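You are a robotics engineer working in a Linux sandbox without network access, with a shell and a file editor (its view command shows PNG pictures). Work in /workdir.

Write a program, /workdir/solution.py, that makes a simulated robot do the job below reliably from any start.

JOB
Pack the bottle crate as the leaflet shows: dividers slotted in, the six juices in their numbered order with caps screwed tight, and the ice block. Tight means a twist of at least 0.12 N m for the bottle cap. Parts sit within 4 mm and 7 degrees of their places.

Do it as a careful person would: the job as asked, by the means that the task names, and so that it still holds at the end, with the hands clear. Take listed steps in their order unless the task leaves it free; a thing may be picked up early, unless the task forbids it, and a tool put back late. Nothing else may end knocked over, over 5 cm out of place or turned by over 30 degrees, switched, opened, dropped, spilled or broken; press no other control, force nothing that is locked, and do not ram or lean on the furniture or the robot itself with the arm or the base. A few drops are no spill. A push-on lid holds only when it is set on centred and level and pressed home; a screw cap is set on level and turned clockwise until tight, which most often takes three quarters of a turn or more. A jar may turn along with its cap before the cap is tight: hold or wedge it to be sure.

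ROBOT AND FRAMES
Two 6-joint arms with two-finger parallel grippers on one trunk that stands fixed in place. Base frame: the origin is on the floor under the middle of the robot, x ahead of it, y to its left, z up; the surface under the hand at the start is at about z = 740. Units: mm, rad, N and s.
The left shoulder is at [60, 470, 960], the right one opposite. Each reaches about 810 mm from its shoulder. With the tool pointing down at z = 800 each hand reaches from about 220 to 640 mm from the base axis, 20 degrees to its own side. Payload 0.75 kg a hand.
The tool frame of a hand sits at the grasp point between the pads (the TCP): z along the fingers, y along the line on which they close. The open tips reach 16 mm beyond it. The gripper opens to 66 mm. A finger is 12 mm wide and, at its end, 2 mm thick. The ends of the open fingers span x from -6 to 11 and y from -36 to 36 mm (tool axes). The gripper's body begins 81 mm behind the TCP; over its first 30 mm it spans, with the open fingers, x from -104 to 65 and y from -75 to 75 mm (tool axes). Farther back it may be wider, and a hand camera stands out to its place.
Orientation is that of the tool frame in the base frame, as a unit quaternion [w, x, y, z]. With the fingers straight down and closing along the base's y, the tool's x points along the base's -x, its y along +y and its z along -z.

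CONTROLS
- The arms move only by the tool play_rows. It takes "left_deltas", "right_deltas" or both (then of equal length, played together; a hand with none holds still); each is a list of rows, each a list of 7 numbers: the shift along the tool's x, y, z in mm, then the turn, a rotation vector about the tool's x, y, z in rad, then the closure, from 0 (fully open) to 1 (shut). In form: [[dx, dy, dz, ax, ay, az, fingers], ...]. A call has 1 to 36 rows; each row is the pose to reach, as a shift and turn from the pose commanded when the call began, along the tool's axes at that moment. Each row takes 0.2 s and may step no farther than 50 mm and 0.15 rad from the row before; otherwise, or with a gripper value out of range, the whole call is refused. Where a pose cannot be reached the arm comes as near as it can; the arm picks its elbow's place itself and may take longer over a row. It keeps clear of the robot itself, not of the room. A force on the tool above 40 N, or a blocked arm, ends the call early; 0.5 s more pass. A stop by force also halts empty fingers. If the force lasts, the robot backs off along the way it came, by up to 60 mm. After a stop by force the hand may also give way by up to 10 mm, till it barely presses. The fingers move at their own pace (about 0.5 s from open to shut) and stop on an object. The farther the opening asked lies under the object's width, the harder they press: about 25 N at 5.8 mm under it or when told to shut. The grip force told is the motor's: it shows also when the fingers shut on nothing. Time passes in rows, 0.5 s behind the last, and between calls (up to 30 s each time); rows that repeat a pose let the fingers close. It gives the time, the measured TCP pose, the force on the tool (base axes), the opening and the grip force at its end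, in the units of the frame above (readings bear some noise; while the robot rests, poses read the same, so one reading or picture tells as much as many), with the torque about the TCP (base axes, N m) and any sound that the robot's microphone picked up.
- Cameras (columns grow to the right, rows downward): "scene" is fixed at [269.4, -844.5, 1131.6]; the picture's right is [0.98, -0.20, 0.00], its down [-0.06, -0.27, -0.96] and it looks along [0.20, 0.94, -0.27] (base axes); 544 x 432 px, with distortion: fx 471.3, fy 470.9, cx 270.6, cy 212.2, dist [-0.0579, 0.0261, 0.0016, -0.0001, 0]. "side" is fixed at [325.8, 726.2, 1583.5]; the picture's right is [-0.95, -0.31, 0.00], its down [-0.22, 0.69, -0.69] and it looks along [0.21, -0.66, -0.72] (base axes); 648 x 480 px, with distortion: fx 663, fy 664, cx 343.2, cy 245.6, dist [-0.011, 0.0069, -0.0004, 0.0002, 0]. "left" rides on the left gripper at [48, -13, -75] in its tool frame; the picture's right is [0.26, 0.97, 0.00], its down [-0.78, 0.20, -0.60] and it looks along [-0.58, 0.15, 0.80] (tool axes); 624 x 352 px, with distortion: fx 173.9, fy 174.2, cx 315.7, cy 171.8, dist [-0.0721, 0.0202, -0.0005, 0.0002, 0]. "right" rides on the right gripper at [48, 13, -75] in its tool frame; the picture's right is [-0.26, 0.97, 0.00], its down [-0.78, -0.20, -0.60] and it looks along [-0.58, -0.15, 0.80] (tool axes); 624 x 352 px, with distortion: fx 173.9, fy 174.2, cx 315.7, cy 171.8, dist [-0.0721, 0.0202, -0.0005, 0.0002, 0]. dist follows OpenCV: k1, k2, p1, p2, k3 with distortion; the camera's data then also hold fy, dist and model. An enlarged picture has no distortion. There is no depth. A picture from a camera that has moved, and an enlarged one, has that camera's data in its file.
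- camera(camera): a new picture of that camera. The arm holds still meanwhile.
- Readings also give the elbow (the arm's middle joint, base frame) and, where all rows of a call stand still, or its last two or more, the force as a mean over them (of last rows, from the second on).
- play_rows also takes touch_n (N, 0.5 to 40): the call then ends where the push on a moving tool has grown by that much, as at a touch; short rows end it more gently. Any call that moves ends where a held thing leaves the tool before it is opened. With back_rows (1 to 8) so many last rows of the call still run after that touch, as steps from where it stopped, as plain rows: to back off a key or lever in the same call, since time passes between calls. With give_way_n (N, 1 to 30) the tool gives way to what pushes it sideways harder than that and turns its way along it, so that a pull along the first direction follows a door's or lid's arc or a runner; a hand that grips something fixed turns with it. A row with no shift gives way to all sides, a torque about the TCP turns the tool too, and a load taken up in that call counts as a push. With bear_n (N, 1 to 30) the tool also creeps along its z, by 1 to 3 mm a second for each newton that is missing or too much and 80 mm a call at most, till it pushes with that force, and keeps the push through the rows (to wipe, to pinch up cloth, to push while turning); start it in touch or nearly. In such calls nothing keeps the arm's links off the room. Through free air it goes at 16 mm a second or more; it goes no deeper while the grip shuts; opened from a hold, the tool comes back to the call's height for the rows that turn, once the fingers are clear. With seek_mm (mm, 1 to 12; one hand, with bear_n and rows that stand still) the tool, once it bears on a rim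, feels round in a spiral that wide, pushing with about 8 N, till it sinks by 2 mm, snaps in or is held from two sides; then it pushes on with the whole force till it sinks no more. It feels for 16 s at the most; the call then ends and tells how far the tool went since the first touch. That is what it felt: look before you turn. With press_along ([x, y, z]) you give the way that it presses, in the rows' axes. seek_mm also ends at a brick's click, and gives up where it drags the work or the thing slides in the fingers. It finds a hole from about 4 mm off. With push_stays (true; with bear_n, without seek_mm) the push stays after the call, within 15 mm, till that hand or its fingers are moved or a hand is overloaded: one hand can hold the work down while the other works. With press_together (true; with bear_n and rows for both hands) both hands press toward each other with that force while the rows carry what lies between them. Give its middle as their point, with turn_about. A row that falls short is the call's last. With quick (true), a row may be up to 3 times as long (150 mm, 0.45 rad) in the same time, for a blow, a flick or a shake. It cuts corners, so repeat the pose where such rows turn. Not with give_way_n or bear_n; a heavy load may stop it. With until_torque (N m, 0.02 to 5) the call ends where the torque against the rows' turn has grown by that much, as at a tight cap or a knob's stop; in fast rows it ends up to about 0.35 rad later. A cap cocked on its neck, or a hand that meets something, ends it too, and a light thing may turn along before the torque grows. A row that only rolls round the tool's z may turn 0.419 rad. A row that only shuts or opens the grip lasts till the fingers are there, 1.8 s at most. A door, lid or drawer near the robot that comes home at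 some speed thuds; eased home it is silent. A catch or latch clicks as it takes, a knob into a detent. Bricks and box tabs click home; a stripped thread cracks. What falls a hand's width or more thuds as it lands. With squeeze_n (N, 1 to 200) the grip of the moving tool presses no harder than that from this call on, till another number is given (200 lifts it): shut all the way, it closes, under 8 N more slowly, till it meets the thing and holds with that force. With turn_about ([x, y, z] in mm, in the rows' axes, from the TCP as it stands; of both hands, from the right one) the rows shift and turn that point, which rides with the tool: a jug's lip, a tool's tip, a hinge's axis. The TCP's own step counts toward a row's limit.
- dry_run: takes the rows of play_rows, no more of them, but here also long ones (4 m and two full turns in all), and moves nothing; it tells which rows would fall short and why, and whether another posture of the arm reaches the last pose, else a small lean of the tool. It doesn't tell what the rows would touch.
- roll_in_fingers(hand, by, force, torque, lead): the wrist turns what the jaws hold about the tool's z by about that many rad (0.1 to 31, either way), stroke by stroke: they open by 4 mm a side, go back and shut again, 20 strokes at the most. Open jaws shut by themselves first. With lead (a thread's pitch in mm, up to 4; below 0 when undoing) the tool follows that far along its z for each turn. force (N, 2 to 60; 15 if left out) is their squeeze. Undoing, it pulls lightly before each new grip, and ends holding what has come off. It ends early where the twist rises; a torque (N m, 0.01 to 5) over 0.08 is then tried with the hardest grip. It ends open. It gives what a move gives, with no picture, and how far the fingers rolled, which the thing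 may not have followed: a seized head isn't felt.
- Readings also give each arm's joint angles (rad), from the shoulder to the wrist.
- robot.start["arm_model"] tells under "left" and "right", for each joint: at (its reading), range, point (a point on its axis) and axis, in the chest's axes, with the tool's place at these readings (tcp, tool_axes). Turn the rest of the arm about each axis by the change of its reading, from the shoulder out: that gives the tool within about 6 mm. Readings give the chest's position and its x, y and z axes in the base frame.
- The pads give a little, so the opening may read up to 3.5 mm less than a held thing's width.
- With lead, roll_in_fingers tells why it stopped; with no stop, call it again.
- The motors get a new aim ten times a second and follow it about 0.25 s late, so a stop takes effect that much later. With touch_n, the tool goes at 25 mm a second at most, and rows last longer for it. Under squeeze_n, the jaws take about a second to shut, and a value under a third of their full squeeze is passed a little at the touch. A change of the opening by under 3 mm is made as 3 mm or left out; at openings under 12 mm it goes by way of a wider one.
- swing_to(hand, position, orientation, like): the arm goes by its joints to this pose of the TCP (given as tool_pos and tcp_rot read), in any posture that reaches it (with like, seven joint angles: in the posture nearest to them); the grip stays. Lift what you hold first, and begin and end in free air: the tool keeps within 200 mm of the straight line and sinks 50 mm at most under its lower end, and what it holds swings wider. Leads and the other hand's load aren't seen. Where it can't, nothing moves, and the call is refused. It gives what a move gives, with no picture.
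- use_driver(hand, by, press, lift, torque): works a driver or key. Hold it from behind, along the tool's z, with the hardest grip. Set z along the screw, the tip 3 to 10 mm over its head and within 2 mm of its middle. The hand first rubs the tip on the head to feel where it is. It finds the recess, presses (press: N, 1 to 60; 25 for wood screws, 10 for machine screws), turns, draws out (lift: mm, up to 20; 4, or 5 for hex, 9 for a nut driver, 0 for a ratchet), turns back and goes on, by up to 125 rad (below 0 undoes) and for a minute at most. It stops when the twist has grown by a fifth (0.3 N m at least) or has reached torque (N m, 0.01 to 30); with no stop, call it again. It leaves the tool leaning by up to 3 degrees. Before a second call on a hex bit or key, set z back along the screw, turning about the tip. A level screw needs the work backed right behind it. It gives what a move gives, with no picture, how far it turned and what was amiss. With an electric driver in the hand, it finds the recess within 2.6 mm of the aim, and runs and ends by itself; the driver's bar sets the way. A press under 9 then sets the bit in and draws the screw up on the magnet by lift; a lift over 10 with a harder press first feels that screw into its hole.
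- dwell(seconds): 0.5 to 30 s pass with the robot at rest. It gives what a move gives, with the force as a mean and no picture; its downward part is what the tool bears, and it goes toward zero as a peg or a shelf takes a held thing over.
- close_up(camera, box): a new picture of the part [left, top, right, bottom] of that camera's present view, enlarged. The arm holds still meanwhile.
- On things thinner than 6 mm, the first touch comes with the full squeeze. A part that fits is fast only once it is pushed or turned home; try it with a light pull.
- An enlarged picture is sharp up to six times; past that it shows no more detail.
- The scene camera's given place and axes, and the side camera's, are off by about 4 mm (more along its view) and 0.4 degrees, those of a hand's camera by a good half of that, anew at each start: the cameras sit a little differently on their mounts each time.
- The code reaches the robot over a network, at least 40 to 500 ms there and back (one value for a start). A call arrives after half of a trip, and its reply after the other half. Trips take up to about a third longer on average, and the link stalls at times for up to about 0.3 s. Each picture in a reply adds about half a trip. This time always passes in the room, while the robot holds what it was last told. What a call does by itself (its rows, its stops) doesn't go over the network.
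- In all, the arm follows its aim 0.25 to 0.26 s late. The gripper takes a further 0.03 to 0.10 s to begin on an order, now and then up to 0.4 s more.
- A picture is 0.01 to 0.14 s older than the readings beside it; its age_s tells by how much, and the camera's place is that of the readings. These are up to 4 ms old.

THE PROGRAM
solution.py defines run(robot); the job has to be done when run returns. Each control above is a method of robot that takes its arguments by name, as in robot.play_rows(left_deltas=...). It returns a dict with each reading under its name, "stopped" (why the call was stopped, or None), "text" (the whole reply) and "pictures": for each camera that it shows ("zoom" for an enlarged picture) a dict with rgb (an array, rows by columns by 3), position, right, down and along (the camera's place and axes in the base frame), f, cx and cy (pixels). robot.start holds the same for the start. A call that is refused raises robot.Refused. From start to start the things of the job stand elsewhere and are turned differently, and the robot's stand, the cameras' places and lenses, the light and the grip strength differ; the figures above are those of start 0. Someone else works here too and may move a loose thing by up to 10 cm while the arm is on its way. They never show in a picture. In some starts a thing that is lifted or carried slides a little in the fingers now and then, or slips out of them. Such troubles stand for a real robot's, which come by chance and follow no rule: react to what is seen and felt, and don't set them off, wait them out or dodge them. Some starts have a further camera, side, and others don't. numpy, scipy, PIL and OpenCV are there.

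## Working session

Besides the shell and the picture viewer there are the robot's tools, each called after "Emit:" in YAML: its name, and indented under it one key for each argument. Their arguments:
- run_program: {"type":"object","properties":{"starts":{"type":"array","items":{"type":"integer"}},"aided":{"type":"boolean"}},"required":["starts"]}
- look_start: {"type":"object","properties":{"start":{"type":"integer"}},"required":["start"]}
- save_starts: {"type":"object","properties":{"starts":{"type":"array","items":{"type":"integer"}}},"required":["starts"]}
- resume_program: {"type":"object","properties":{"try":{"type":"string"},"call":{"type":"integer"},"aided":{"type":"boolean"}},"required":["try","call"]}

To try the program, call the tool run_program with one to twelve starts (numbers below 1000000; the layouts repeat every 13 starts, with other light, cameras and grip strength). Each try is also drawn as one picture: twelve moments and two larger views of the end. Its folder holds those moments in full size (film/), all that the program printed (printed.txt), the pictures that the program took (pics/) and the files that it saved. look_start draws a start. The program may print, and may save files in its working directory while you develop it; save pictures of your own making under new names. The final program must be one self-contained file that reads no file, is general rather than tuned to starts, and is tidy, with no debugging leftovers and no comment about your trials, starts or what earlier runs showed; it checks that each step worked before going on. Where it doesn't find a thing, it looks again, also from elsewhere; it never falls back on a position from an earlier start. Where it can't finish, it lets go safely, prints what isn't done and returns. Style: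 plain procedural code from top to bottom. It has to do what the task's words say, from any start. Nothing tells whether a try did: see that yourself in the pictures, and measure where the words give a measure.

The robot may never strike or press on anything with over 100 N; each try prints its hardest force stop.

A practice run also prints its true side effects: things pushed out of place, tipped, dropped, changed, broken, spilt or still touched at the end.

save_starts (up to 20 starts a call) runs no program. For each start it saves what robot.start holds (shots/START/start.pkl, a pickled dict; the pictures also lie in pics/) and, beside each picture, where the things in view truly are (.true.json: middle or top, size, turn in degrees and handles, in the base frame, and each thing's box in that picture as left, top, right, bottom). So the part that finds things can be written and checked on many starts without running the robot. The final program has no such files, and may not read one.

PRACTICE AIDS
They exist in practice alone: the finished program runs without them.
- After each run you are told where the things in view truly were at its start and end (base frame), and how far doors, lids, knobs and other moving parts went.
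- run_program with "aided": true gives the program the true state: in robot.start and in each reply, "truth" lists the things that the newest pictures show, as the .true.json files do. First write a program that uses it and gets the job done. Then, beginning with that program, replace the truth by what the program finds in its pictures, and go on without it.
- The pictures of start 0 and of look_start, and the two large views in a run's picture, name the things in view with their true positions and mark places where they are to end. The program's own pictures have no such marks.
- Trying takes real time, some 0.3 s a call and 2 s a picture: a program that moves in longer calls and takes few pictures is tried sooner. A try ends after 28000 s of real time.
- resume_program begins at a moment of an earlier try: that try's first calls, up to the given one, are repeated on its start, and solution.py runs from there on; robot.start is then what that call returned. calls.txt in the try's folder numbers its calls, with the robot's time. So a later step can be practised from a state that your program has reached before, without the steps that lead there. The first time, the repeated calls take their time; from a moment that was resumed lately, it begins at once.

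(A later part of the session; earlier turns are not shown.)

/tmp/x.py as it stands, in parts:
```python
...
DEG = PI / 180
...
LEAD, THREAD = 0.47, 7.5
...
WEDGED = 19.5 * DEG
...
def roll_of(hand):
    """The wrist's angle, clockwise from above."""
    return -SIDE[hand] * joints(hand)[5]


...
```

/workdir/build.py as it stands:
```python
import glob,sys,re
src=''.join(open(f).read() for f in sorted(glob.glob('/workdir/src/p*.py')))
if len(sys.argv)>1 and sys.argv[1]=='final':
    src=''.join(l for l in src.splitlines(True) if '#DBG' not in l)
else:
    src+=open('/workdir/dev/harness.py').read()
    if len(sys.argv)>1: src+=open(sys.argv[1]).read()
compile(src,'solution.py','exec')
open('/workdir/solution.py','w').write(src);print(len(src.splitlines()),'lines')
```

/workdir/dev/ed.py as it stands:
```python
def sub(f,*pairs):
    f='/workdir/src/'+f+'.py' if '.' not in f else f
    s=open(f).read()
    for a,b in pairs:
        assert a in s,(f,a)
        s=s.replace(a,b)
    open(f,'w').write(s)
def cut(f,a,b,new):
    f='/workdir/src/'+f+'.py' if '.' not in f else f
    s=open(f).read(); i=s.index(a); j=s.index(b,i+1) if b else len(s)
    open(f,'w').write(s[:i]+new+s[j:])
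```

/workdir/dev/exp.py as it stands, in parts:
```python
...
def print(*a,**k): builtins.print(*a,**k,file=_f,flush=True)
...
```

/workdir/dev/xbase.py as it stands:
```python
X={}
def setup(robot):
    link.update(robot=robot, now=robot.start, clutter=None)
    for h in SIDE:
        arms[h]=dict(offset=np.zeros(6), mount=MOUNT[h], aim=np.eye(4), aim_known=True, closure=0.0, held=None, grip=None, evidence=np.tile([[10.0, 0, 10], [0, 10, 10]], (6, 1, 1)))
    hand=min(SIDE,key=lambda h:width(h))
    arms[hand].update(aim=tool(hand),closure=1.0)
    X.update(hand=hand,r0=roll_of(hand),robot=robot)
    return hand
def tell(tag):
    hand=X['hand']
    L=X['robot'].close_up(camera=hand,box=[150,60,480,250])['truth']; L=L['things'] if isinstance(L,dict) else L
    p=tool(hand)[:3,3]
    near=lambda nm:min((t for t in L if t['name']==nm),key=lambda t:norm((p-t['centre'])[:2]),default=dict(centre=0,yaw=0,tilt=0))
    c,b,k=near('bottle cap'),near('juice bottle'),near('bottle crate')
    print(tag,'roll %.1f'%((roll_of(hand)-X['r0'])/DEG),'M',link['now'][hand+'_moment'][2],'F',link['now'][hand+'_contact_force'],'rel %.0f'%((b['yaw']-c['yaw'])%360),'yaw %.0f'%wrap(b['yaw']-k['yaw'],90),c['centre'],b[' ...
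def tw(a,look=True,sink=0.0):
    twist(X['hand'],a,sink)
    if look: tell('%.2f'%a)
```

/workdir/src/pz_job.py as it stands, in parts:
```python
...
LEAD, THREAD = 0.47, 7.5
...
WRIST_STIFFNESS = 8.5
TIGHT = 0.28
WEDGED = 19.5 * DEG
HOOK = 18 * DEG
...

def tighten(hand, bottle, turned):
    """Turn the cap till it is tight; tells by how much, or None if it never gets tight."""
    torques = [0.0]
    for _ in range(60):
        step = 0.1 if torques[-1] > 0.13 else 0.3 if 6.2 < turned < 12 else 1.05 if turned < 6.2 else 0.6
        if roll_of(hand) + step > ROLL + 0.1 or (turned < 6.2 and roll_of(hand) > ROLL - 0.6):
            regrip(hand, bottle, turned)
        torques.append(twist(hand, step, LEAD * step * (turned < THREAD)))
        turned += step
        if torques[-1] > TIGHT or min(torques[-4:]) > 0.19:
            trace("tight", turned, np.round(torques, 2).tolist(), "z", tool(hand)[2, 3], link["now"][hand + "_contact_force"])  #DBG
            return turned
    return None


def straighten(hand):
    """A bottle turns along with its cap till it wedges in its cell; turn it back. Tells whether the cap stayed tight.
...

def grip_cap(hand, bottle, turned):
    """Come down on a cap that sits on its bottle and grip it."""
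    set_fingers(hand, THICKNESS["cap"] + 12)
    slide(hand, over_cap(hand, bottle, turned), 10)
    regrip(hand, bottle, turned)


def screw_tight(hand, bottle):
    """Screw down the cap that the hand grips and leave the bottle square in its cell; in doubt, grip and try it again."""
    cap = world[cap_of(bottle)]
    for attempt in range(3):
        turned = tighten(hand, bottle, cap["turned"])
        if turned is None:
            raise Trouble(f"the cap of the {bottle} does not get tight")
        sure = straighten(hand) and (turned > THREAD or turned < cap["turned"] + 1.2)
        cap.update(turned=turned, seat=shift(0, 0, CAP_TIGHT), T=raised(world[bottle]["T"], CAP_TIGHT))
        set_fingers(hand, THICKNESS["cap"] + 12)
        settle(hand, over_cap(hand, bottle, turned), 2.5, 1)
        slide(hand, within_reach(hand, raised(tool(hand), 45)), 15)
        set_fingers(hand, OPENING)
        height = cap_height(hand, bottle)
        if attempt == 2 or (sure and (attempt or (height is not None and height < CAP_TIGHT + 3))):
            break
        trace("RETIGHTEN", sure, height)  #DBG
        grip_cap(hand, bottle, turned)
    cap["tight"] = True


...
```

```bash
cd /workdir; cat dev/xbase.py > dev/tb.py; cat >> dev/tb.py <<'EOF'
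def dev_run(robot):
    hand=setup(robot)
    tw(0.3,False,LEAD*0.3); tw(0.3,False,LEAD*0.3)
    tw(0.3,False); tw(0.1,False); tw(0.1); tw(0.1)
    w=roll_of(hand)
    tw(-WEDGED); tw(w-roll_of(hand)); tw(-0.5*WEDGED-0.04); tw(w-WEDGED-roll_of(hand))
    for _ in range(10): tw(-0.06)
EOF
python3 build.py dev/tb.py
```

```text
2668 lines
```

Emit:
resume_program:
  try: "053_start104"
  call: 884
  aided: true

```text
start 104: the program ran to its end; ended at 1503 s after 36 calls; force stops 0; side effects: day cap3 is still touched; picture: runs/055_start104/film.png
truly, at the start (base frame, mm): bottle crate middle [534.0, 115.0, 773.0], turned -81.0 degrees; long divider middle [673.0, -109.0, 775.0], turned -97.0 degrees; short divider middle [601.0, -100.0, 775.0], turned -97.0 degrees; short divider middle [637.0, -104.0, 775.0], turned -97.0 degrees; ice block middle [375.0, 202.0, 784.0], turned 69.0 degrees; juice bottle middle [460.0, 304.0, 804.0], turned -113.0 degrees; juice bottle middle [659.0, 149.0, 804.0], turned -120.0 degrees; juice bottle middle [662.0, 376.0, 804.0], turned 92.0 degrees; juice bottle middle [623.0, 304.0, 804.0], turned -6.0 degrees; juice bottle middle [303.0, 249.0, 804.0], turned -87.0 degrees; juice bottle middle [552.0, 287.0, 804.0], turned -13.0 degrees; bottle cap middle [452.0, -168.0, 748.0], turned -1.0 degrees; bottle cap middle [372.0, -19.0, 748.0], turned 37.0 degrees; bottle cap middle [361.0, 62.0, 748.0], turned 12.0 degrees; bottle cap middle [678.0, -262.0, 748.0], turned -79.0 degrees; bottle cap middle [536.0, -217.0, 748.0], turned 158.0 degrees
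truly, at the end (base frame, mm): bottle crate middle [344.0, -38.0, 773.0], turned -65.0 degrees; long divider middle [338.0, -23.0, 775.0], turned -65.0 degrees; short divider middle [349.0, -49.0, 775.0], turned -155.0 degrees; short divider middle [326.0, 3.0, 775.0], turned -155.0 degrees; ice block middle [375.0, 202.0, 784.0], turned 69.0 degrees; juice bottle middle [288.0, 14.0, 810.0], turned -155.0 degrees; juice bottle middle [312.0, -35.0, 810.0], turned -136.0 degrees; juice bottle middle [336.0, -87.0, 810.0], turned 25.0 degrees; juice bottle middle [339.0, 39.0, 810.0], turned -65.0 degrees; juice bottle middle [365.0, -12.0, 810.0], turned -65.0 degrees; juice bottle middle [387.0, -62.0, 810.0], turned -64.0 degrees; bottle cap middle [387.0, -62.0, 869.0], turned 41.0 degrees; bottle cap middle [339.0, 39.0, 869.0], turned 104.0 degrees; bottle cap middle [336.0, -87.0, 869.0], turned 68.0 degrees; bottle cap middle [312.0, -35.0, 869.0], turned 53.0 degrees; bottle cap middle [288.0, 14.0, 869.0], turned -104.0 degrees
0.10 roll 61.7 M 0.21 F [-3.1, -5.5, 1.1] rel 178 yaw -17 [313.0, -34.0, 870.0] [312.0, -35.0, 810.0] 1 -65.0
0.10 roll 67.4 M 0.2 F [-1.9, -3.1, 0.0] rel 181 yaw -19 [312.0, -34.0, 869.0] [312.0, -35.0, 810.0] 0 -65.0
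-0.34 roll 49.9 M -0.01 F [-0.3, 0.2, -0.2] rel 182 yaw -1 [314.0, -34.0, 869.0] [314.0, -34.0, 810.0] 0 -65.0
0.30 roll 65.5 M 0.24 F [-1.4, -2.1, 5.5] rel 181 yaw -17 [313.0, -34.0, 869.0] [312.0, -34.0, 810.0] 1 -65.0
-0.21 roll 55.3 M -0.04 F [-1.2, -1.5, 0.4] rel 181 yaw -7 [314.0, -35.0, 869.0] [314.0, -35.0, 810.0] 0 -65.0
-0.13 roll 48.0 M 0.0 F [-0.9, -0.6, 1.3] rel 181 yaw 0 [314.0, -34.0, 869.0] [314.0, -35.0, 810.0] 0 -65.0
-0.06 roll 44.4 M -0.02 F [-1.3, -2.6, 0.8] rel 181 yaw 4 [314.0, -34.0, 869.0] [314.0, -35.0, 810.0] 0 -65.0
-0.06 roll 41.4 M -0.11 F [-2.3, -3.8, 0.7] rel 181 yaw 7 [314.0, -34.0, 869.0] [314.0, -35.0, 810.0] 0 -65.0
-0.06 roll 38.4 M -0.14 F [-0.8, -1.9, 4.3] rel 181 yaw 9 [314.0, -34.0, 869.0] [314.0, -35.0, 810.0] 1 -65.0
-0.06 roll 34.6 M -0.09 F [-1.1, -3.6, 2.6] rel 181 yaw 13 [313.0, -34.0, 870.0] [313.0, -35.0, 810.0] 1 -65.0
-0.06 roll 31.6 M -0.19 F [-1.8, -1.1, 3.7] rel 181 yaw 16 [313.0, -34.0, 870.0] [313.0, -35.0, 810.0] 1 -65.0
-0.06 roll 28.2 M -0.15 F [-2.9, -3.4, 0.1] rel 181 yaw 18 [312.0, -34.0, 869.0] [312.0, -35.0, 810.0] 0 -65.0
-0.06 roll 25.3 M -0.23 F [-2.2, -2.6, 0.9] rel 181 yaw 19 [312.0, -34.0, 869.0] [312.0, -35.0, 810.0] 0 -65.0
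-0.06 roll 21.5 M -0.16 F [-2.8, -3.4, 2.9] rel 178 yaw 19 [312.0, -35.0, 869.0] [312.0, -35.0, 810.0] 0 -65.0
-0.06 roll 18.2 M -0.19 F [-1.5, -0.6, 4.3] rel 174 yaw 19 [312.0, -35.0, 869.0] [312.0, -35.0, 810.0] 0 -65.0
-0.06 roll 14.5 M -0.19 F [-2.5, -2.5, 2.0] rel 171 yaw 19 [312.0, -35.0, 869.0] [312.0, -35.0, 810.0] 0 -65.0
```

```bash
cd /workdir; cat dev/xbase.py > dev/tb.py; cat >> dev/tb.py <<'EOF'
def dev_run(robot):
    hand=setup(robot)
    tw(0.3,False,LEAD*0.3); tw(0.3,False,LEAD*0.3)
    tw(0.3,False,LEAD*0.3); tw(0.3); tw(0.1)
    w=roll_of(hand)
    tw(-WEDGED); tw(w-roll_of(hand)); tw(-0.5*WEDGED-0.04); tw(w-WEDGED-roll_of(hand))
    tw(w-roll_of(hand)); tw(0.1); tw(0.1)
    w=roll_of(hand)
    tw(-WEDGED); tw(w-roll_of(hand)); tw(-0.5*WEDGED-0.04); tw(w-WEDGED-roll_of(hand))
EOF
python3 build.py dev/tb.py
```

```text
2670 lines
```

Emit:
resume_program:
  try: "053_start104"
  call: 884
  aided: true

```text
start 104: the program ran to its end; ended at 1498 s after 29 calls; force stops 0; side effects: day cap3 is still touched; picture: runs/056_start104/film.png
truly, at the start (base frame, mm): bottle crate middle [534.0, 115.0, 773.0], turned -81.0 degrees; long divider middle [673.0, -109.0, 775.0], turned -97.0 degrees; short divider middle [601.0, -100.0, 775.0], turned -97.0 degrees; short divider middle [637.0, -104.0, 775.0], turned -97.0 degrees; ice block middle [375.0, 202.0, 784.0], turned 69.0 degrees; juice bottle middle [460.0, 304.0, 804.0], turned -113.0 degrees; juice bottle middle [659.0, 149.0, 804.0], turned -120.0 degrees; juice bottle middle [662.0, 376.0, 804.0], turned 92.0 degrees; juice bottle middle [623.0, 304.0, 804.0], turned -6.0 degrees; juice bottle middle [303.0, 249.0, 804.0], turned -87.0 degrees; juice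 bottle middle [552.0, 287.0, 804.0], turned -13.0 degrees; bottle cap middle [452.0, -168.0, 748.0], turned -1.0 degrees; bottle cap middle [372.0, -19.0, 748.0], turned 37.0 degrees; bottle cap middle [361.0, 62.0, 748.0], turned 12.0 degrees; bottle cap middle [678.0, -262.0, 748.0], turned -79.0 degrees; bottle cap middle [536.0, -217.0, 748.0], turned 158.0 degrees
truly, at the end (base frame, mm): bottle crate middle [344.0, -38.0, 773.0], turned -66.0 degrees; long divider middle [338.0, -23.0, 775.0], turned -66.0 degrees; short divider middle [349.0, -49.0, 775.0], turned -155.0 degrees; short divider middle [326.0, 3.0, 775.0], turned -156.0 degrees; ice block middle [375.0, 202.0, 784.0], turned 69.0 degrees; juice bottle middle [288.0, 14.0, 810.0], turned -155.0 degrees; juice bottle middle [313.0, -34.0, 810.0], turned -167.0 degrees; juice bottle middle [336.0, -87.0, 810.0], turned 24.0 degrees; juice bottle middle [340.0, 39.0, 810.0], turned -65.0 degrees; juice bottle middle [365.0, -12.0, 810.0], turned -65.0 degrees; juice bottle middle [387.0, -62.0, 810.0], turned -64.0 degrees; bottle cap middle [387.0, -62.0, 869.0], turned 41.0 degrees; bottle cap middle [340.0, 39.0, 869.0], turned 104.0 degrees; bottle cap middle [336.0, -87.0, 869.0], turned 67.0 degrees; bottle cap middle [313.0, -34.0, 869.0], turned 7.0 degrees; bottle cap middle [288.0, 14.0, 869.0], turned -104.0 degrees
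0.30 roll 67.5 M 0.22 F [-1.1, -1.0, 3.6] rel 182 yaw -18 [312.0, -34.0, 869.0] [312.0, -35.0, 810.0] 1 -65.0
0.10 roll 73.3 M 0.26 F [-3.2, -5.8, 3.0] rel 187 yaw -19 [312.0, -34.0, 869.0] [312.0, -35.0, 810.0] 0 -65.0
-0.34 roll 55.6 M -0.05 F [-1.1, -3.4, 0.3] rel 187 yaw -1 [313.0, -35.0, 869.0] [313.0, -35.0, 810.0] 0 -65.0
0.31 roll 71.9 M 0.13 F [0.5, 1.2, 4.9] rel 187 yaw -18 [312.0, -34.0, 869.0] [312.0, -35.0, 810.0] 0 -65.0
-0.21 roll 61.3 M 0.03 F [-2.0, -5.0, 2.5] rel 187 yaw -7 [314.0, -34.0, 869.0] [314.0, -35.0, 810.0] 0 -65.0
-0.13 roll 53.7 M -0.01 F [-0.6, -0.7, 0.9] rel 187 yaw 0 [314.0, -34.0, 869.0] [314.0, -34.0, 810.0] 0 -65.0
0.34 roll 71.4 M 0.2 F [-1.2, 0.4, 5.3] rel 188 yaw -16 [313.0, -34.0, 869.0] [312.0, -34.0, 810.0] 1 -65.0
0.10 roll 76.0 M 0.35 F [-1.0, -3.3, 2.1] rel 187 yaw -21 [312.0, -34.0, 869.0] [312.0, -35.0, 810.0] 1 -65.0
0.10 roll 82.0 M 0.4 F [-3.6, -8.6, 0.7] rel 188 yaw -21 [312.0, -34.0, 869.0] [312.0, -35.0, 810.0] 1 -65.0
-0.34 roll 65.7 M -0.08 F [-1.8, -1.0, 0.9] rel 183 yaw -19 [312.0, -35.0, 869.0] [312.0, -35.0, 810.0] 0 -65.0
0.28 roll 78.1 M 0.44 F [-1.1, -2.2, 3.2] rel 188 yaw -22 [312.0, -34.0, 869.0] [312.0, -34.0, 810.0] 0 -65.0
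-0.21 roll 70.7 M -0.21 F [-0.5, 0.1, 1.5] rel 186 yaw -20 [312.0, -34.0, 869.0] [312.0, -34.0, 810.0] 0 -66.0
-0.14 roll 61.3 M -0.05 F [-1.1, -1.0, 1.0] rel 186 yaw -11 [313.0, -34.0, 869.0] [313.0, -34.0, 810.0] 0 -66.0
```

```bash
cd /workdir; cat > dev/tq.py <<'EOF'
import glob,re,numpy as np,collections
S=[]
for f in sorted(glob.glob('runs/04[4-9]*/out.txt')+glob.glob('runs/05[012]*/out.txt')):
    for l in open(f):
        if ' tight ' in l:
            t=float(l.split()[4]); q=eval(l[l.index('['):l.index(']')+1])
            if len(q)<10: continue
            ang=[t]
            for i in range(len(q)-1,8,-1): ang.append(ang[-1]-(0.1 if q[i-1]>0.13 else 0.3))
            ang=ang[::-1]; S.append((f[5:16],np.round(ang,1),np.array(q[8:])))
print(len(S))
by=collections.defaultdict(list)
for n,a,q in S:
    for x,y in zip(a,q): by[x].append(y)
for x in sorted(by): print(x,len(by[x]),np.percentile(by[x],[0,5,25,50,75,95,100]).round(2))
print()
for n,a,q in S:
    if a[-1]!=8.3 or q[-1]<0.28: print(n,' '.join('%.1f:%.2f'%z for z in zip(a,q)))
EOF
python3 dev/tq.py | cut -c1-150 | head -120
```

```text
137
7.3 5 [0.05 0.05 0.06 0.06 0.09 0.1  0.1 ]
7.5 131 [0.   0.02 0.04 0.05 0.07 0.09 0.1 ]
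7.6 5 [0.13 0.13 0.13 0.13 0.13 0.15 0.15]
7.7 1 [0.17 0.17 0.17 0.17 0.17 0.17 0.17]
7.8 132 [0.03 0.06 0.09 0.11 0.12 0.16 0.22]
7.9 25 [0.12 0.13 0.15 0.17 0.19 0.21 0.22]
8.0 23 [0.13 0.18 0.2  0.21 0.24 0.26 0.27]
8.1 134 [0.04 0.17 0.21 0.23 0.24 0.26 0.27]
8.2 134 [0.12 0.21 0.22 0.24 0.26 0.33 0.38]
8.3 114 [0.16 0.23 0.28 0.36 0.44 0.54 0.56]
8.4 32 [0.01 0.12 0.23 0.29 0.36 0.45 0.56]
8.5 7 [0.23 0.23 0.26 0.31 0.38 0.41 0.41]
8.6 3 [0.34 0.34 0.35 0.36 0.38 0.39 0.39]
8.7 2 [0.03 0.03 0.04 0.04 0.05 0.06 0.06]
9.0 2 [0.05 0.05 0.05 0.05 0.05 0.05 0.05]
9.3 2 [0.05 0.05 0.06 0.06 0.06 0.07 0.07]
9.6 2 [0.06 0.06 0.07 0.08 0.08 0.09 0.09]
9.9 2 [0.02 0.02 0.02 0.02 0.03 0.03 0.03]
10.2 2 [0.04 0.05 0.07 0.1  0.12 0.14 0.15]
10.3 1 [0.17 0.17 0.17 0.17 0.17 0.17 0.17]
10.4 1 [0.23 0.23 0.23 0.23 0.23 0.23 0.23]
10.5 2 [0.03 0.04 0.08 0.14 0.19 0.23 0.24]
10.6 1 [0.44 0.44 0.44 0.44 0.44 0.44 0.44]
10.8 1 [0.07 0.07 0.07 0.07 0.07 0.07 0.07]
11.1 1 [0.01 0.01 0.01 0.01 0.01 0.01 0.01]
11.4 1 [0.04 0.04 0.04 0.04 0.04 0.04 0.04]
11.7 1 [0.09 0.09 0.09 0.09 0.09 0.09 0.09]
12.0 1 [0.06 0.06 0.06 0.06 0.06 0.06 0.06]
12.3 1 [0.08 0.08 0.08 0.08 0.08 0.08 0.08]
12.6 1 [0.03 0.03 0.03 0.03 0.03 0.03 0.03]
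12.9 1 [0.12 0.12 0.12 0.12 0.12 0.12 0.12]
13.2 1 [0.26 0.26 0.26 0.26 0.26 0.26 0.26]
13.3 1 [0.27 0.27 0.27 0.27 0.27 0.27 0.27]
13.4 1 [0.24 0.24 0.24 0.24 0.24 0.24 0.24]
13.5 1 [0.36 0.36 0.36 0.36 0.36 0.36 0.36]

045_start47 7.5:0.08 7.8:0.04 8.1:0.04 8.4:0.01 8.7:0.06 9.0:0.05 9.3:0.05 9.6:0.09 9.9:0.02 10.2:0.15 10.3:0.17 10.4:0.23 10.5:0.24 10.6:0.44
045_start47 7.5:0.06 7.8:0.10 8.1:0.20 8.2:0.22 8.3:0.23 8.4:0.34
045_start47 7.5:0.04 7.8:0.03 8.1:0.15 8.2:0.21 8.3:0.24 8.4:0.36
045_start48 8.1:0.04 8.4:0.06 8.7:0.03 9.0:0.05 9.3:0.07 9.6:0.06 9.9:0.03 10.2:0.04 10.5:0.03 10.8:0.07 11.1:0.01 11.4:0.04 11.7:0.09 12.0:0.06 12.3:
045_start48 7.5:0.06 7.8:0.13 8.1:0.17 8.2:0.24 8.3:0.24 8.4:0.35
045_start48 7.5:0.05 7.8:0.10 8.1:0.17 8.2:0.22 8.3:0.24 8.4:0.18 8.5:0.28 8.6:0.34
045_start49 7.3:0.06 7.6:0.13 7.9:0.18 8.0:0.24 8.1:0.24 8.2:0.32
045_start50 7.5:0.03 7.8:0.08 8.1:0.18 8.2:0.23 8.3:0.25 8.4:0.23 8.5:0.40
045_start50 7.5:0.07 7.8:0.05 8.1:0.15 8.2:0.22 8.3:0.27 8.4:0.33
045_start50 7.5:0.03 7.8:0.22 7.9:0.14 8.0:0.20 8.1:0.25 8.2:0.24 8.3:0.23
046_start51 7.5:0.02 7.8:0.15 7.9:0.15 8.0:0.23 8.1:0.24 8.2:0.33
046_start51 7.5:0.05 7.8:0.07 8.1:0.19 8.2:0.23 8.3:0.25 8.4:0.24 8.5:0.31
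046_start55 7.5:0.07 7.8:0.17 7.9:0.21 8.0:0.24 8.1:0.25 8.2:0.21
046_start55 7.5:0.06 7.8:0.11 8.1:0.23 8.2:0.22 8.3:0.27 8.4:0.21
046_start55 7.5:0.05 7.8:0.13 8.1:0.25 8.2:0.34
046_start55 7.5:0.04 7.8:0.13 8.1:0.26 8.2:0.29
046_start56 7.5:0.10 7.8:0.10 8.1:0.20 8.2:0.25 8.3:0.20 8.4:0.44
046_start56 7.5:0.03 7.8:0.13 8.1:0.22 8.2:0.28
046_start59 7.5:0.04 7.8:0.09 8.1:0.22 8.2:0.26 8.3:0.26 8.4:0.33
046_start59 7.5:0.07 7.8:0.13 8.1:0.22 8.2:0.25 8.3:0.28 8.4:0.22
047_start52 7.3:0.09 7.6:0.15 7.7:0.17 7.8:0.21 7.9:0.13 8.2:0.16 8.3:0.25 8.4:0.28
047_start52 7.5:0.03 7.8:0.11 8.1:0.22 8.2:0.24 8.3:0.27 8.4:0.37
047_start53 7.5:0.05 7.8:0.11 8.1:0.26 8.2:0.24 8.3:0.28 8.4:0.17 8.5:0.23 8.6:0.39
047_start53 7.5:0.10 7.8:0.10 8.1:0.25 8.2:0.25 8.3:0.19 8.4:0.19 8.5:0.24 8.6:0.36
047_start53 7.5:0.08 7.8:0.11 8.1:0.23 8.2:0.23 8.3:0.25 8.4:0.28
047_start53 7.5:0.03 7.8:0.09 8.1:0.20 8.2:0.19 8.3:0.26 8.4:0.25 8.5:0.41
047_start54 7.5:0.08 7.8:0.17 7.9:0.18 8.0:0.26 8.1:0.25 8.2:0.33
047_start54 7.5:0.07 7.8:0.12 8.1:0.24 8.2:0.36
047_start57 7.5:0.06 7.8:0.12 8.1:0.23 8.2:0.23 8.3:0.24 8.4:0.38
047_start57 7.5:0.01 7.8:0.17 7.9:0.21 8.0:0.24 8.1:0.24 8.2:0.35
049_start58 7.5:0.03 7.8:0.12 8.1:0.24 8.2:0.37
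049_start58 7.5:0.05 7.8:0.17 7.9:0.19 8.0:0.19 8.1:0.22 8.2:0.32
049_start60 7.3:0.06 7.6:0.13 7.9:0.20 8.0:0.21 8.1:0.22 8.2:0.34
049_start60 7.5:0.04 7.8:0.05 8.1:0.17 8.2:0.23 8.3:0.23 8.4:0.56
049_start60 7.5:0.01 7.8:0.06 8.1:0.21 8.2:0.22 8.3:0.24 8.4:0.37
049_start61 7.5:0.03 7.8:0.15 7.9:0.17 8.0:0.23 8.1:0.22 8.2:0.34
049_start61 7.5:0.03 7.8:0.11 8.1:0.24 8.2:0.19 8.3:0.24 8.4:0.28
049_start61 7.5:0.07 7.8:0.11 8.1:0.20 8.2:0.22 8.3:0.28 8.4:0.28
049_start61 7.5:0.02 7.8:0.16 7.9:0.12 8.2:0.22 8.3:0.20 8.4:0.30
050_start63 7.5:0.06 7.8:0.08 8.1:0.24 8.2:0.29
050_start63 7.5:0.09 7.8:0.16 7.9:0.18 8.0:0.22 8.1:0.24 8.2:0.19 8.3:0.16 8.4:0.36
050_start71 7.5:0.06 7.8:0.10 8.1:0.24 8.2:0.22 8.3:0.26 8.4:0.44
050_start72 7.5:0.07 7.8:0.13 8.1:0.23 8.2:0.30
050_start85 7.5:0.05 7.8:0.14 7.9:0.14 8.0:0.20 8.1:0.26 8.2:0.28
051_start64 7.5:0.05 7.8:0.09 8.1:0.14 8.2:0.12 8.5:0.36
051_start64 7.5:0.07 7.8:0.11 8.1:0.21 8.2:0.29
051_start64 7.5:0.02 7.8:0.08 8.1:0.16 8.2:0.23 8.3:0.22 8.4:0.32
051_start64 7.5:0.06 7.8:0.10 8.1:0.20 8.2:0.20 8.3:0.19 8.4:0.22
051_start68 7.5:0.05 7.8:0.07 8.1:0.20 8.2:0.24 8.3:0.23 8.4:0.36
051_start68 7.5:0.09 7.8:0.12 8.1:0.24 8.2:0.24 8.3:0.28 8.4:0.26
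051_start72 7.5:0.09 7.8:0.11 8.1:0.21 8.2:0.23 8.3:0.28 8.4:0.46
051_start72 7.5:0.08 7.8:0.15 7.9:0.20 8.0:0.27 8.1:0.24 8.2:0.38
051_start72 7.5:0.10 7.8:0.15 7.9:0.22 8.0:0.26 8.1:0.24 8.2:0.33
052_start72 7.5:0.03 7.8:0.12 8.1:0.24 8.2:0.31
```

```bash
cd /workdir; cat > /tmp/e.py <<'EOF'
exec(open('dev/ed.py').read())
sub('pz_job',('TIGHT = 0.28\nWEDGED = 19.5 * DEG','WEDGED = 19 * DEG'),
('''def tighten(hand, bottle, turned):
    """Turn the cap till it is tight; tells by how much, or None if it never gets tight."""
    torques = [0.0]
    for _ in range(60):
        step = 0.1 if torques[-1] > 0.13 else 0.3 if 6.2 < turned < 12 else 1.05 if turned < 6.2 else 0.6
''','''def feels_tight(torques):
    """Well over the twist asked for, by one high reading or by several lower ones in a row."""
    return torques[-1] > 0.28 or np.mean(torques[-2:]) > 0.215 or min(torques[-3:]) > 0.175


def tighten(hand, bottle, turned):
    """Turn the cap till it is tight, but not hard against the thread's end; tells by how much, or None if it never gets tight."""
    torques = [0.0]
    for _ in range(60):
        near_end = torques[-1] > 0.13 or THREAD + 0.2 < turned < THREAD + 1.4
        step = 0.1 if near_end else 1.05 if turned < 6.2 else 0.3 if turned < 12 else 0.6
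'''),('if torques[-1] > TIGHT or min(torques[-4:]) > 0.19:','if feels_tight(torques):'),
('cap.update(turned=turned, seat','cap.update(turned=min(turned, THREAD + 0.3), seat'),
('        grip_cap(hand, bottle, turned)\n    cap["tight"]','        grip_cap(hand, bottle, turned)\n    cap["tight"]'))
EOF
python3 /tmp/e.py; cat dev/xbase.py > dev/tb.py; cat >> dev/tb.py <<'EOF'
def dev_run(robot):
    hand=setup(robot)
    for t in (6.9,7.8,7.8):
        print(tighten(hand,'bottle 2',t)); tell('tight'); print(straighten(hand)); tell('straight')
EOF
python3 build.py dev/tb.py; grep -n "TIGHT" src/pz_job.py | grep -v CAP_TIGHT
```

```text
2670 lines
411:        trace("RETIGHTEN", sure, height)  #DBG
```

Emit:
resume_program:
  try: "053_start104"
  call: 884
  aided: true

```text
start 104: the program ran to its end; ended at 1508 s after 33 calls; force stops 0; side effects: day cap3 is still touched; picture: runs/057_start104/film.png
truly, at the start (base frame, mm): bottle crate middle [534.0, 115.0, 773.0], turned -81.0 degrees; long divider middle [673.0, -109.0, 775.0], turned -97.0 degrees; short divider middle [601.0, -100.0, 775.0], turned -97.0 degrees; short divider middle [637.0, -104.0, 775.0], turned -97.0 degrees; ice block middle [375.0, 202.0, 784.0], turned 69.0 degrees; juice bottle middle [460.0, 304.0, 804.0], turned -113.0 degrees; juice bottle middle [659.0, 149.0, 804.0], turned -120.0 degrees; juice bottle middle [662.0, 376.0, 804.0], turned 92.0 degrees; juice bottle middle [623.0, 304.0, 804.0], turned -6.0 degrees; juice bottle middle [303.0, 249.0, 804.0], turned -87.0 degrees; juice bottle middle [552.0, 287.0, 804.0], turned -13.0 degrees; bottle cap middle [452.0, -168.0, 748.0], turned -1.0 degrees; bottle cap middle [372.0, -19.0, 748.0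], turned 37.0 degrees; bottle cap middle [361.0, 62.0, 748.0], turned 12.0 degrees; bottle cap middle [678.0, -262.0, 748.0], turned -79.0 degrees; bottle cap middle [536.0, -217.0, 748.0], turned 158.0 degrees
truly, at the end (base frame, mm): bottle crate middle [344.0, -38.0, 773.0], turned -65.0 degrees; long divider middle [338.0, -23.0, 775.0], turned -65.0 degrees; short divider middle [350.0, -49.0, 775.0], turned -155.0 degrees; short divider middle [326.0, 3.0, 775.0], turned -155.0 degrees; ice block middle [375.0, 202.0, 784.0], turned 69.0 degrees; juice bottle middle [288.0, 14.0, 810.0], turned -155.0 degrees; juice bottle middle [314.0, -34.0, 810.0], turned -157.0 degrees; juice bottle middle [336.0, -87.0, 810.0], turned 24.0 degrees; juice bottle middle [340.0, 39.0, 810.0], turned -65.0 degrees; juice bottle middle [365.0, -12.0, 810.0], turned -65.0 degrees; juice bottle middle [387.0, -62.0, 810.0], turned -64.0 degrees; bottle cap middle [387.0, -62.0, 869.0], turned 41.0 degrees; bottle cap middle [340.0, 39.0, 869.0], turned 104.0 degrees; bottle cap middle [336.0, -87.0, 869.0], turned 67.0 degrees; bottle cap middle [314.0, -34.0, 869.0], turned 16.0 degrees; bottle cap middle [288.0, 14.0, 869.0], turned -104.0 degrees
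8.2
tight roll 73.3 M 0.21 F [-2.9, -3.6, 1.5] rel 187 yaw -19 [312.0, -34.0, 869.0] [312.0, -35.0, 810.0] 1 -65.0
True
straight roll 54.6 M -0.01 F [-0.5, -0.6, 0.5] rel 187 yaw -1 [314.0, -35.0, 869.0] [314.0, -35.0, 810.0] 0 -65.0
8.2
tight roll 74.9 M 0.33 F [-1.4, -2.2, 0.7] rel 187 yaw -20 [312.0, -34.0, 869.0] [312.0, -35.0, 810.0] 0 -65.0
True
straight roll 56.1 M -0.02 F [0.4, -0.4, 0.6] rel 188 yaw -1 [314.0, -33.0, 869.0] [314.0, -34.0, 810.0] 0 -65.0
8.2
tight roll 76.0 M 0.34 F [-1.8, -3.0, 5.0] rel 188 yaw -20 [312.0, -34.0, 869.0] [312.0, -34.0, 810.0] 1 -65.0
True
straight roll 56.9 M -0.01 F [-0.8, -2.2, -0.5] rel 187 yaw -2 [314.0, -34.0, 869.0] [314.0, -34.0, 810.0] 0 -65.0
```

```bash
cd /workdir && python3 build.py final && wc solution.py && grep -n "DBG\|open(\|imwrite\|pickle" solution.py | head; python3 -c "import ast;ast.parse(open('solution.py').read());print('ok')"; cp solution.py final_058.py; md5sum solution.py
```

```text
2525 lines
  2525  15464 117702 solution.py
ok
eb9862349ae495dd41c984a869fcdbb9  solution.py
```

Emit:
run_program:
  starts: [107,108,110,111]

```text
start 107: the program ran to its end; ended at 1538 s after 979 calls; force stops 0; side effects: none; picture: runs/058_start107/film.png
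truly, at the start (base frame, mm): bottle crate middle [539.0, -22.0, 773.0], turned -89.0 degrees; long divider middle [663.0, -258.0, 775.0], turned -99.0 degrees; short divider middle [592.0, -247.0, 775.0], turned -99.0 degrees; short divider middle [628.0, -253.0, 775.0], turned -99.0 degrees; ice block middle [644.0, -52.0, 784.0], turned -93.0 degrees; juice bottle middle [680.0, 184.0, 804.0], turned -82.0 degrees; juice bottle middle [376.0, 173.0, 804.0], turned 26.0 degrees; juice bottle middle [583.0, 214.0, 804.0], turned 118.0 degrees; juice bottle middle [472.0, 156.0, 804.0], turned -16.0 degrees; juice bottle middle [400.0, 64.0, 804.0], turned 75.0 degrees; juice bottle middle [385.0, 281.0, 804.0], turned 16.0 degrees; bottle cap middle [273.0, -57.0, 748.0], turned -177.0 degrees; bottle cap middle [410.0, -287.0, 748.0], turned -170.0 degrees; bottle cap middle [370.0, -225.0, 748.0], turned -93.0 degrees; bottle cap middle [320.0, 21.0, 748.0], turned 106.0 degrees; bottle cap middle [431.0, -54.0, 748.0], turned -41.0 degrees
truly, at the end (base frame, mm): bottle crate middle [362.0, -48.0, 773.0], turned -77.0 degrees; long divider middle [358.0, -33.0, 775.0], turned -77.0 degrees; short divider middle [365.0, -60.0, 775.0], turned -167.0 degrees; short divider middle [352.0, -6.0, 775.0], turned -167.0 degrees; ice block middle [380.0, -133.0, 790.0], turned 13.0 degrees; juice bottle middle [318.0, 14.0, 810.0], turned -76.0 degrees; juice bottle middle [330.0, -40.0, 810.0], turned 14.0 degrees; juice bottle middle [345.0, -95.0, 810.0], turned 104.0 degrees; juice bottle middle [374.0, 28.0, 810.0], turned 15.0 degrees; juice bottle middle [385.0, -27.0, 810.0], turned 13.0 degrees; juice bottle middle [399.0, -80.0, 810.0], turned 17.0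 degrees; bottle cap middle [330.0, -40.0, 869.0], turned -106.0 degrees; bottle cap middle [385.0, -27.0, 869.0], turned -83.0 degrees; bottle cap middle [399.0, -80.0, 869.0], turned -20.0 degrees; bottle cap middle [345.0, -95.0, 869.0], turned 157.0 degrees; bottle cap middle [318.0, 14.0, 869.0], turned 42.0 degrees
Setback: the fingers met something at the crate.
The crate is packed.

start 108: the program ran to its end; ended at 1402 s after 884 calls; force stops 0; side effects: none; picture: runs/058_start108/film.png
truly, at the start (base frame, mm): bottle crate middle [571.0, 6.0, 773.0], turned -173.0 degrees; long divider middle [679.0, -211.0, 775.0], turned -78.0 degrees; short divider middle [609.0, -227.0, 775.0], turned -78.0 degrees; short divider middle [644.0, -219.0, 775.0], turned -78.0 degrees; ice block middle [506.0, -176.0, 784.0], turned 104.0 degrees; juice bottle middle [588.0, 250.0, 804.0], turned -10.0 degrees; juice bottle middle [319.0, 339.0, 804.0], turned 64.0 degrees; juice bottle middle [314.0, 214.0, 804.0], turned -43.0 degrees; juice bottle middle [608.0, 326.0, 804.0], turned 64.0 degrees; juice bottle middle [689.0, 284.0, 804.0], turned -158.0 degrees; juice bottle middle [466.0, 273.0, 804.0], turned 71.0 degrees; bottle cap middle [678.0, 142.0, 748.0], turned 128.0 degrees; bottle cap middle [341.0, -198.0, 748.0], turned 162.0 degrees; bottle cap middle [387.0, -73.0, 748.0], turned 13.0 degrees; bottle cap middle [410.0, 169.0, 748.0], turned -71.0 degrees; bottle cap middle [499.0, 157.0, 748.0], turned 91.0 degrees
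truly, at the end (base frame, mm): bottle crate middle [331.0, -14.0, 773.0], turned -114.0 degrees; long divider middle [338.0, 0.0, 775.0], turned -114.0 degrees; short divider middle [327.0, -25.0, 775.0], turned 156.0 degrees; short divider middle [350.0, 25.0, 775.0], turned 156.0 degrees; ice block middle [299.0, -92.0, 790.0], turned 155.0 degrees; juice bottle middle [333.0, 62.0, 810.0], turned -24.0 degrees; juice bottle middle [314.0, 12.0, 810.0], turned 67.0 degrees; juice bottle middle [289.0, -39.0, 810.0], turned -24.0 degrees; juice bottle middle [388.0, 41.0, 810.0], turned 66.0 degrees; juice bottle middle [365.0, -11.0, 810.0], turned 158.0 degrees; juice bottle middle [339.0, -62.0, 810.0], turned 63.0 degrees; bottle cap middle [289.0, -39.0, 869.0], turned 105.0 degrees; bottle cap middle [314.0, 12.0, 869.0], turned -113.0 degrees; bottle cap middle [339.0, -62.0, 869.0], turned 63.0 degrees; bottle cap middle [333.0, 62.0, 869.0], turned -41.0 degrees; bottle cap middle [388.0, 41.0, 869.0], turned 132.0 degrees
Setback: the cap 2 is not where it was last seen.
The crate is packed.

start 110: the program ran to its end; ended at 1247 s after 878 calls; force stops 0; side effects: none; picture: runs/058_start110/film.png
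truly, at the start (base frame, mm): bottle crate middle [514.0, -11.0, 773.0], turned -97.0 degrees; long divider middle [617.0, -205.0, 775.0], turned -84.0 degrees; short divider middle [545.0, -212.0, 775.0], turned -84.0 degrees; short divider middle [581.0, -209.0, 775.0], turned -84.0 degrees; ice block middle [690.0, -344.0, 784.0], turned -163.0 degrees; juice bottle middle [550.0, 184.0, 804.0], turned -98.0 degrees; juice bottle middle [335.0, 71.0, 804.0], turned 160.0 degrees; juice bottle middle [335.0, 151.0, 804.0], turned 62.0 degrees; juice bottle middle [447.0, 189.0, 804.0], turned 128.0 degrees; juice bottle middle [614.0, 271.0, 804.0], turned -143.0 degrees; juice bottle middle [633.0, 181.0, 804.0], turned 7.0 degrees; bottle cap middle [408.0, -103.0, 748.0], turned 0.0 degrees; bottle cap middle [352.0, -30.0, 748.0], turned -36.0 degrees; bottle cap middle [325.0, -213.0, 748.0], turned 11.0 degrees; bottle cap middle [640.0, 74.0, 748.0], turned 156.0 degrees; bottle cap middle [461.0, -304.0, 748.0], turned -134.0 degrees
truly, at the end (base frame, mm): bottle crate middle [304.0, -40.0, 773.0], turned -98.0 degrees; long divider middle [305.0, -24.0, 775.0], turned -98.0 degrees; short divider middle [302.0, -53.0, 775.0], turned 172.0 degrees; short divider middle [310.0, 3.0, 775.0], turned 172.0 degrees; ice block middle [290.0, -125.0, 790.0], turned 172.0 degrees; juice bottle middle [287.0, 34.0, 810.0], turned -98.0 degrees; juice bottle middle [278.0, -21.0, 810.0], turned 171.0 degrees; juice bottle middle [271.0, -75.0, 810.0], turned 78.0 degrees; juice bottle middle [341.0, 28.0, 810.0], turned 82.0 degrees; juice bottle middle [332.0, -29.0, 810.0], turned 172.0 degrees; juice bottle middle [327.0, -84.0, 810.0], turned -8.0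 degrees; bottle cap middle [287.0, 34.0, 869.0], turned 89.0 degrees; bottle cap middle [271.0, -75.0, 869.0], turned 26.0 degrees; bottle cap middle [327.0, -84.0, 869.0], turned 80.0 degrees; bottle cap middle [341.0, 28.0, 869.0], turned -62.0 degrees; bottle cap middle [332.0, -29.0, 869.0], turned -41.0 degrees
The crate is packed.

start 111: the program ran to its end; ended at 1477 s after 985 calls; force stops 0; side effects: none; picture: runs/058_start111/film.png
truly, at the start (base frame, mm): bottle crate middle [530.0, 160.0, 773.0], turned -90.0 degrees; long divider middle [649.0, -65.0, 775.0], turned -64.0 degrees; short divider middle [584.0, -97.0, 775.0], turned -64.0 degrees; short divider middle [617.0, -81.0, 775.0], turned -64.0 degrees; ice block middle [675.0, 262.0, 784.0], turned 79.0 degrees; juice bottle middle [536.0, 340.0, 804.0], turned -28.0 degrees; juice bottle middle [532.0, 437.0, 804.0], turned 145.0 degrees; juice bottle middle [349.0, 129.0, 804.0], turned 120.0 degrees; juice bottle middle [330.0, 439.0, 804.0], turned 62.0 degrees; juice bottle middle [639.0, 106.0, 804.0], turned -67.0 degrees; juice bottle middle [353.0, 261.0, 804.0], turned 22.0 degrees; bottle cap middle [466.0, 14.0, 748.0], turned 22.0 degrees; bottle cap middle [370.0, -206.0, 748.0], turned -102.0 degrees; bottle cap middle [655.0, -231.0, 748.0], turned 61.0 degrees; bottle cap middle [421.0, 171.0, 748.0], turned -168.0 degrees; bottle cap middle [372.0, 62.0, 748.0], turned 84.0 degrees
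truly, at the end (base frame, mm): bottle crate middle [313.0, 1.0, 773.0], turned -89.0 degrees; long divider middle [312.0, 17.0, 775.0], turned -89.0 degrees; short divider middle [313.0, -11.0, 775.0], turned -179.0 degrees; short divider middle [312.0, 45.0, 775.0], turned -179.0 degrees; ice block middle [313.0, -84.0, 790.0], turned -179.0 degrees; juice bottle middle [282.0, 75.0, 810.0], turned -89.0 degrees; juice bottle middle [286.0, 17.0, 810.0], turned 91.0 degrees; juice bottle middle [285.0, -38.0, 810.0], turned 92.0 degrees; juice bottle middle [340.0, 72.0, 810.0], turned 1.0 degrees; juice bottle middle [342.0, 17.0, 810.0], turned 0.0 degrees; juice bottle middle [341.0, -38.0, 810.0], turned 1.0 degrees; bottle cap middle [341.0, -38.0, 869.0], turned 172.0 degrees; bottle cap middle [286.0, 17.0, 869.0], turned -27.0 degrees; bottle cap middle [342.0, 17.0, 869.0], turned 143.0 degrees; bottle cap middle [340.0, 72.0, 869.0], turned -129.0 degrees; bottle cap middle [282.0, 75.0, 869.0], turned 159.0 degrees
The crate is packed.
```

```bash
cd /workdir && cat runs/058_start107/printed.txt | tail -5; ls runs/058_start107 runs/058_start107/film
```

```text
Setback: the fingers met something at the crate.
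The crate is packed.
runs/058_start107:
calls.txt
film
film.png
pics
printed.txt
solution.py

runs/058_start107/film:
00_0s.png
01_41s.png
02_93s.png
03_153s.png
04_219s.png
05_368s.png
06_505s.png
07_785s.png
08_917s.png
09_1076s.png
10_1325s.png
11_1538s.png
```

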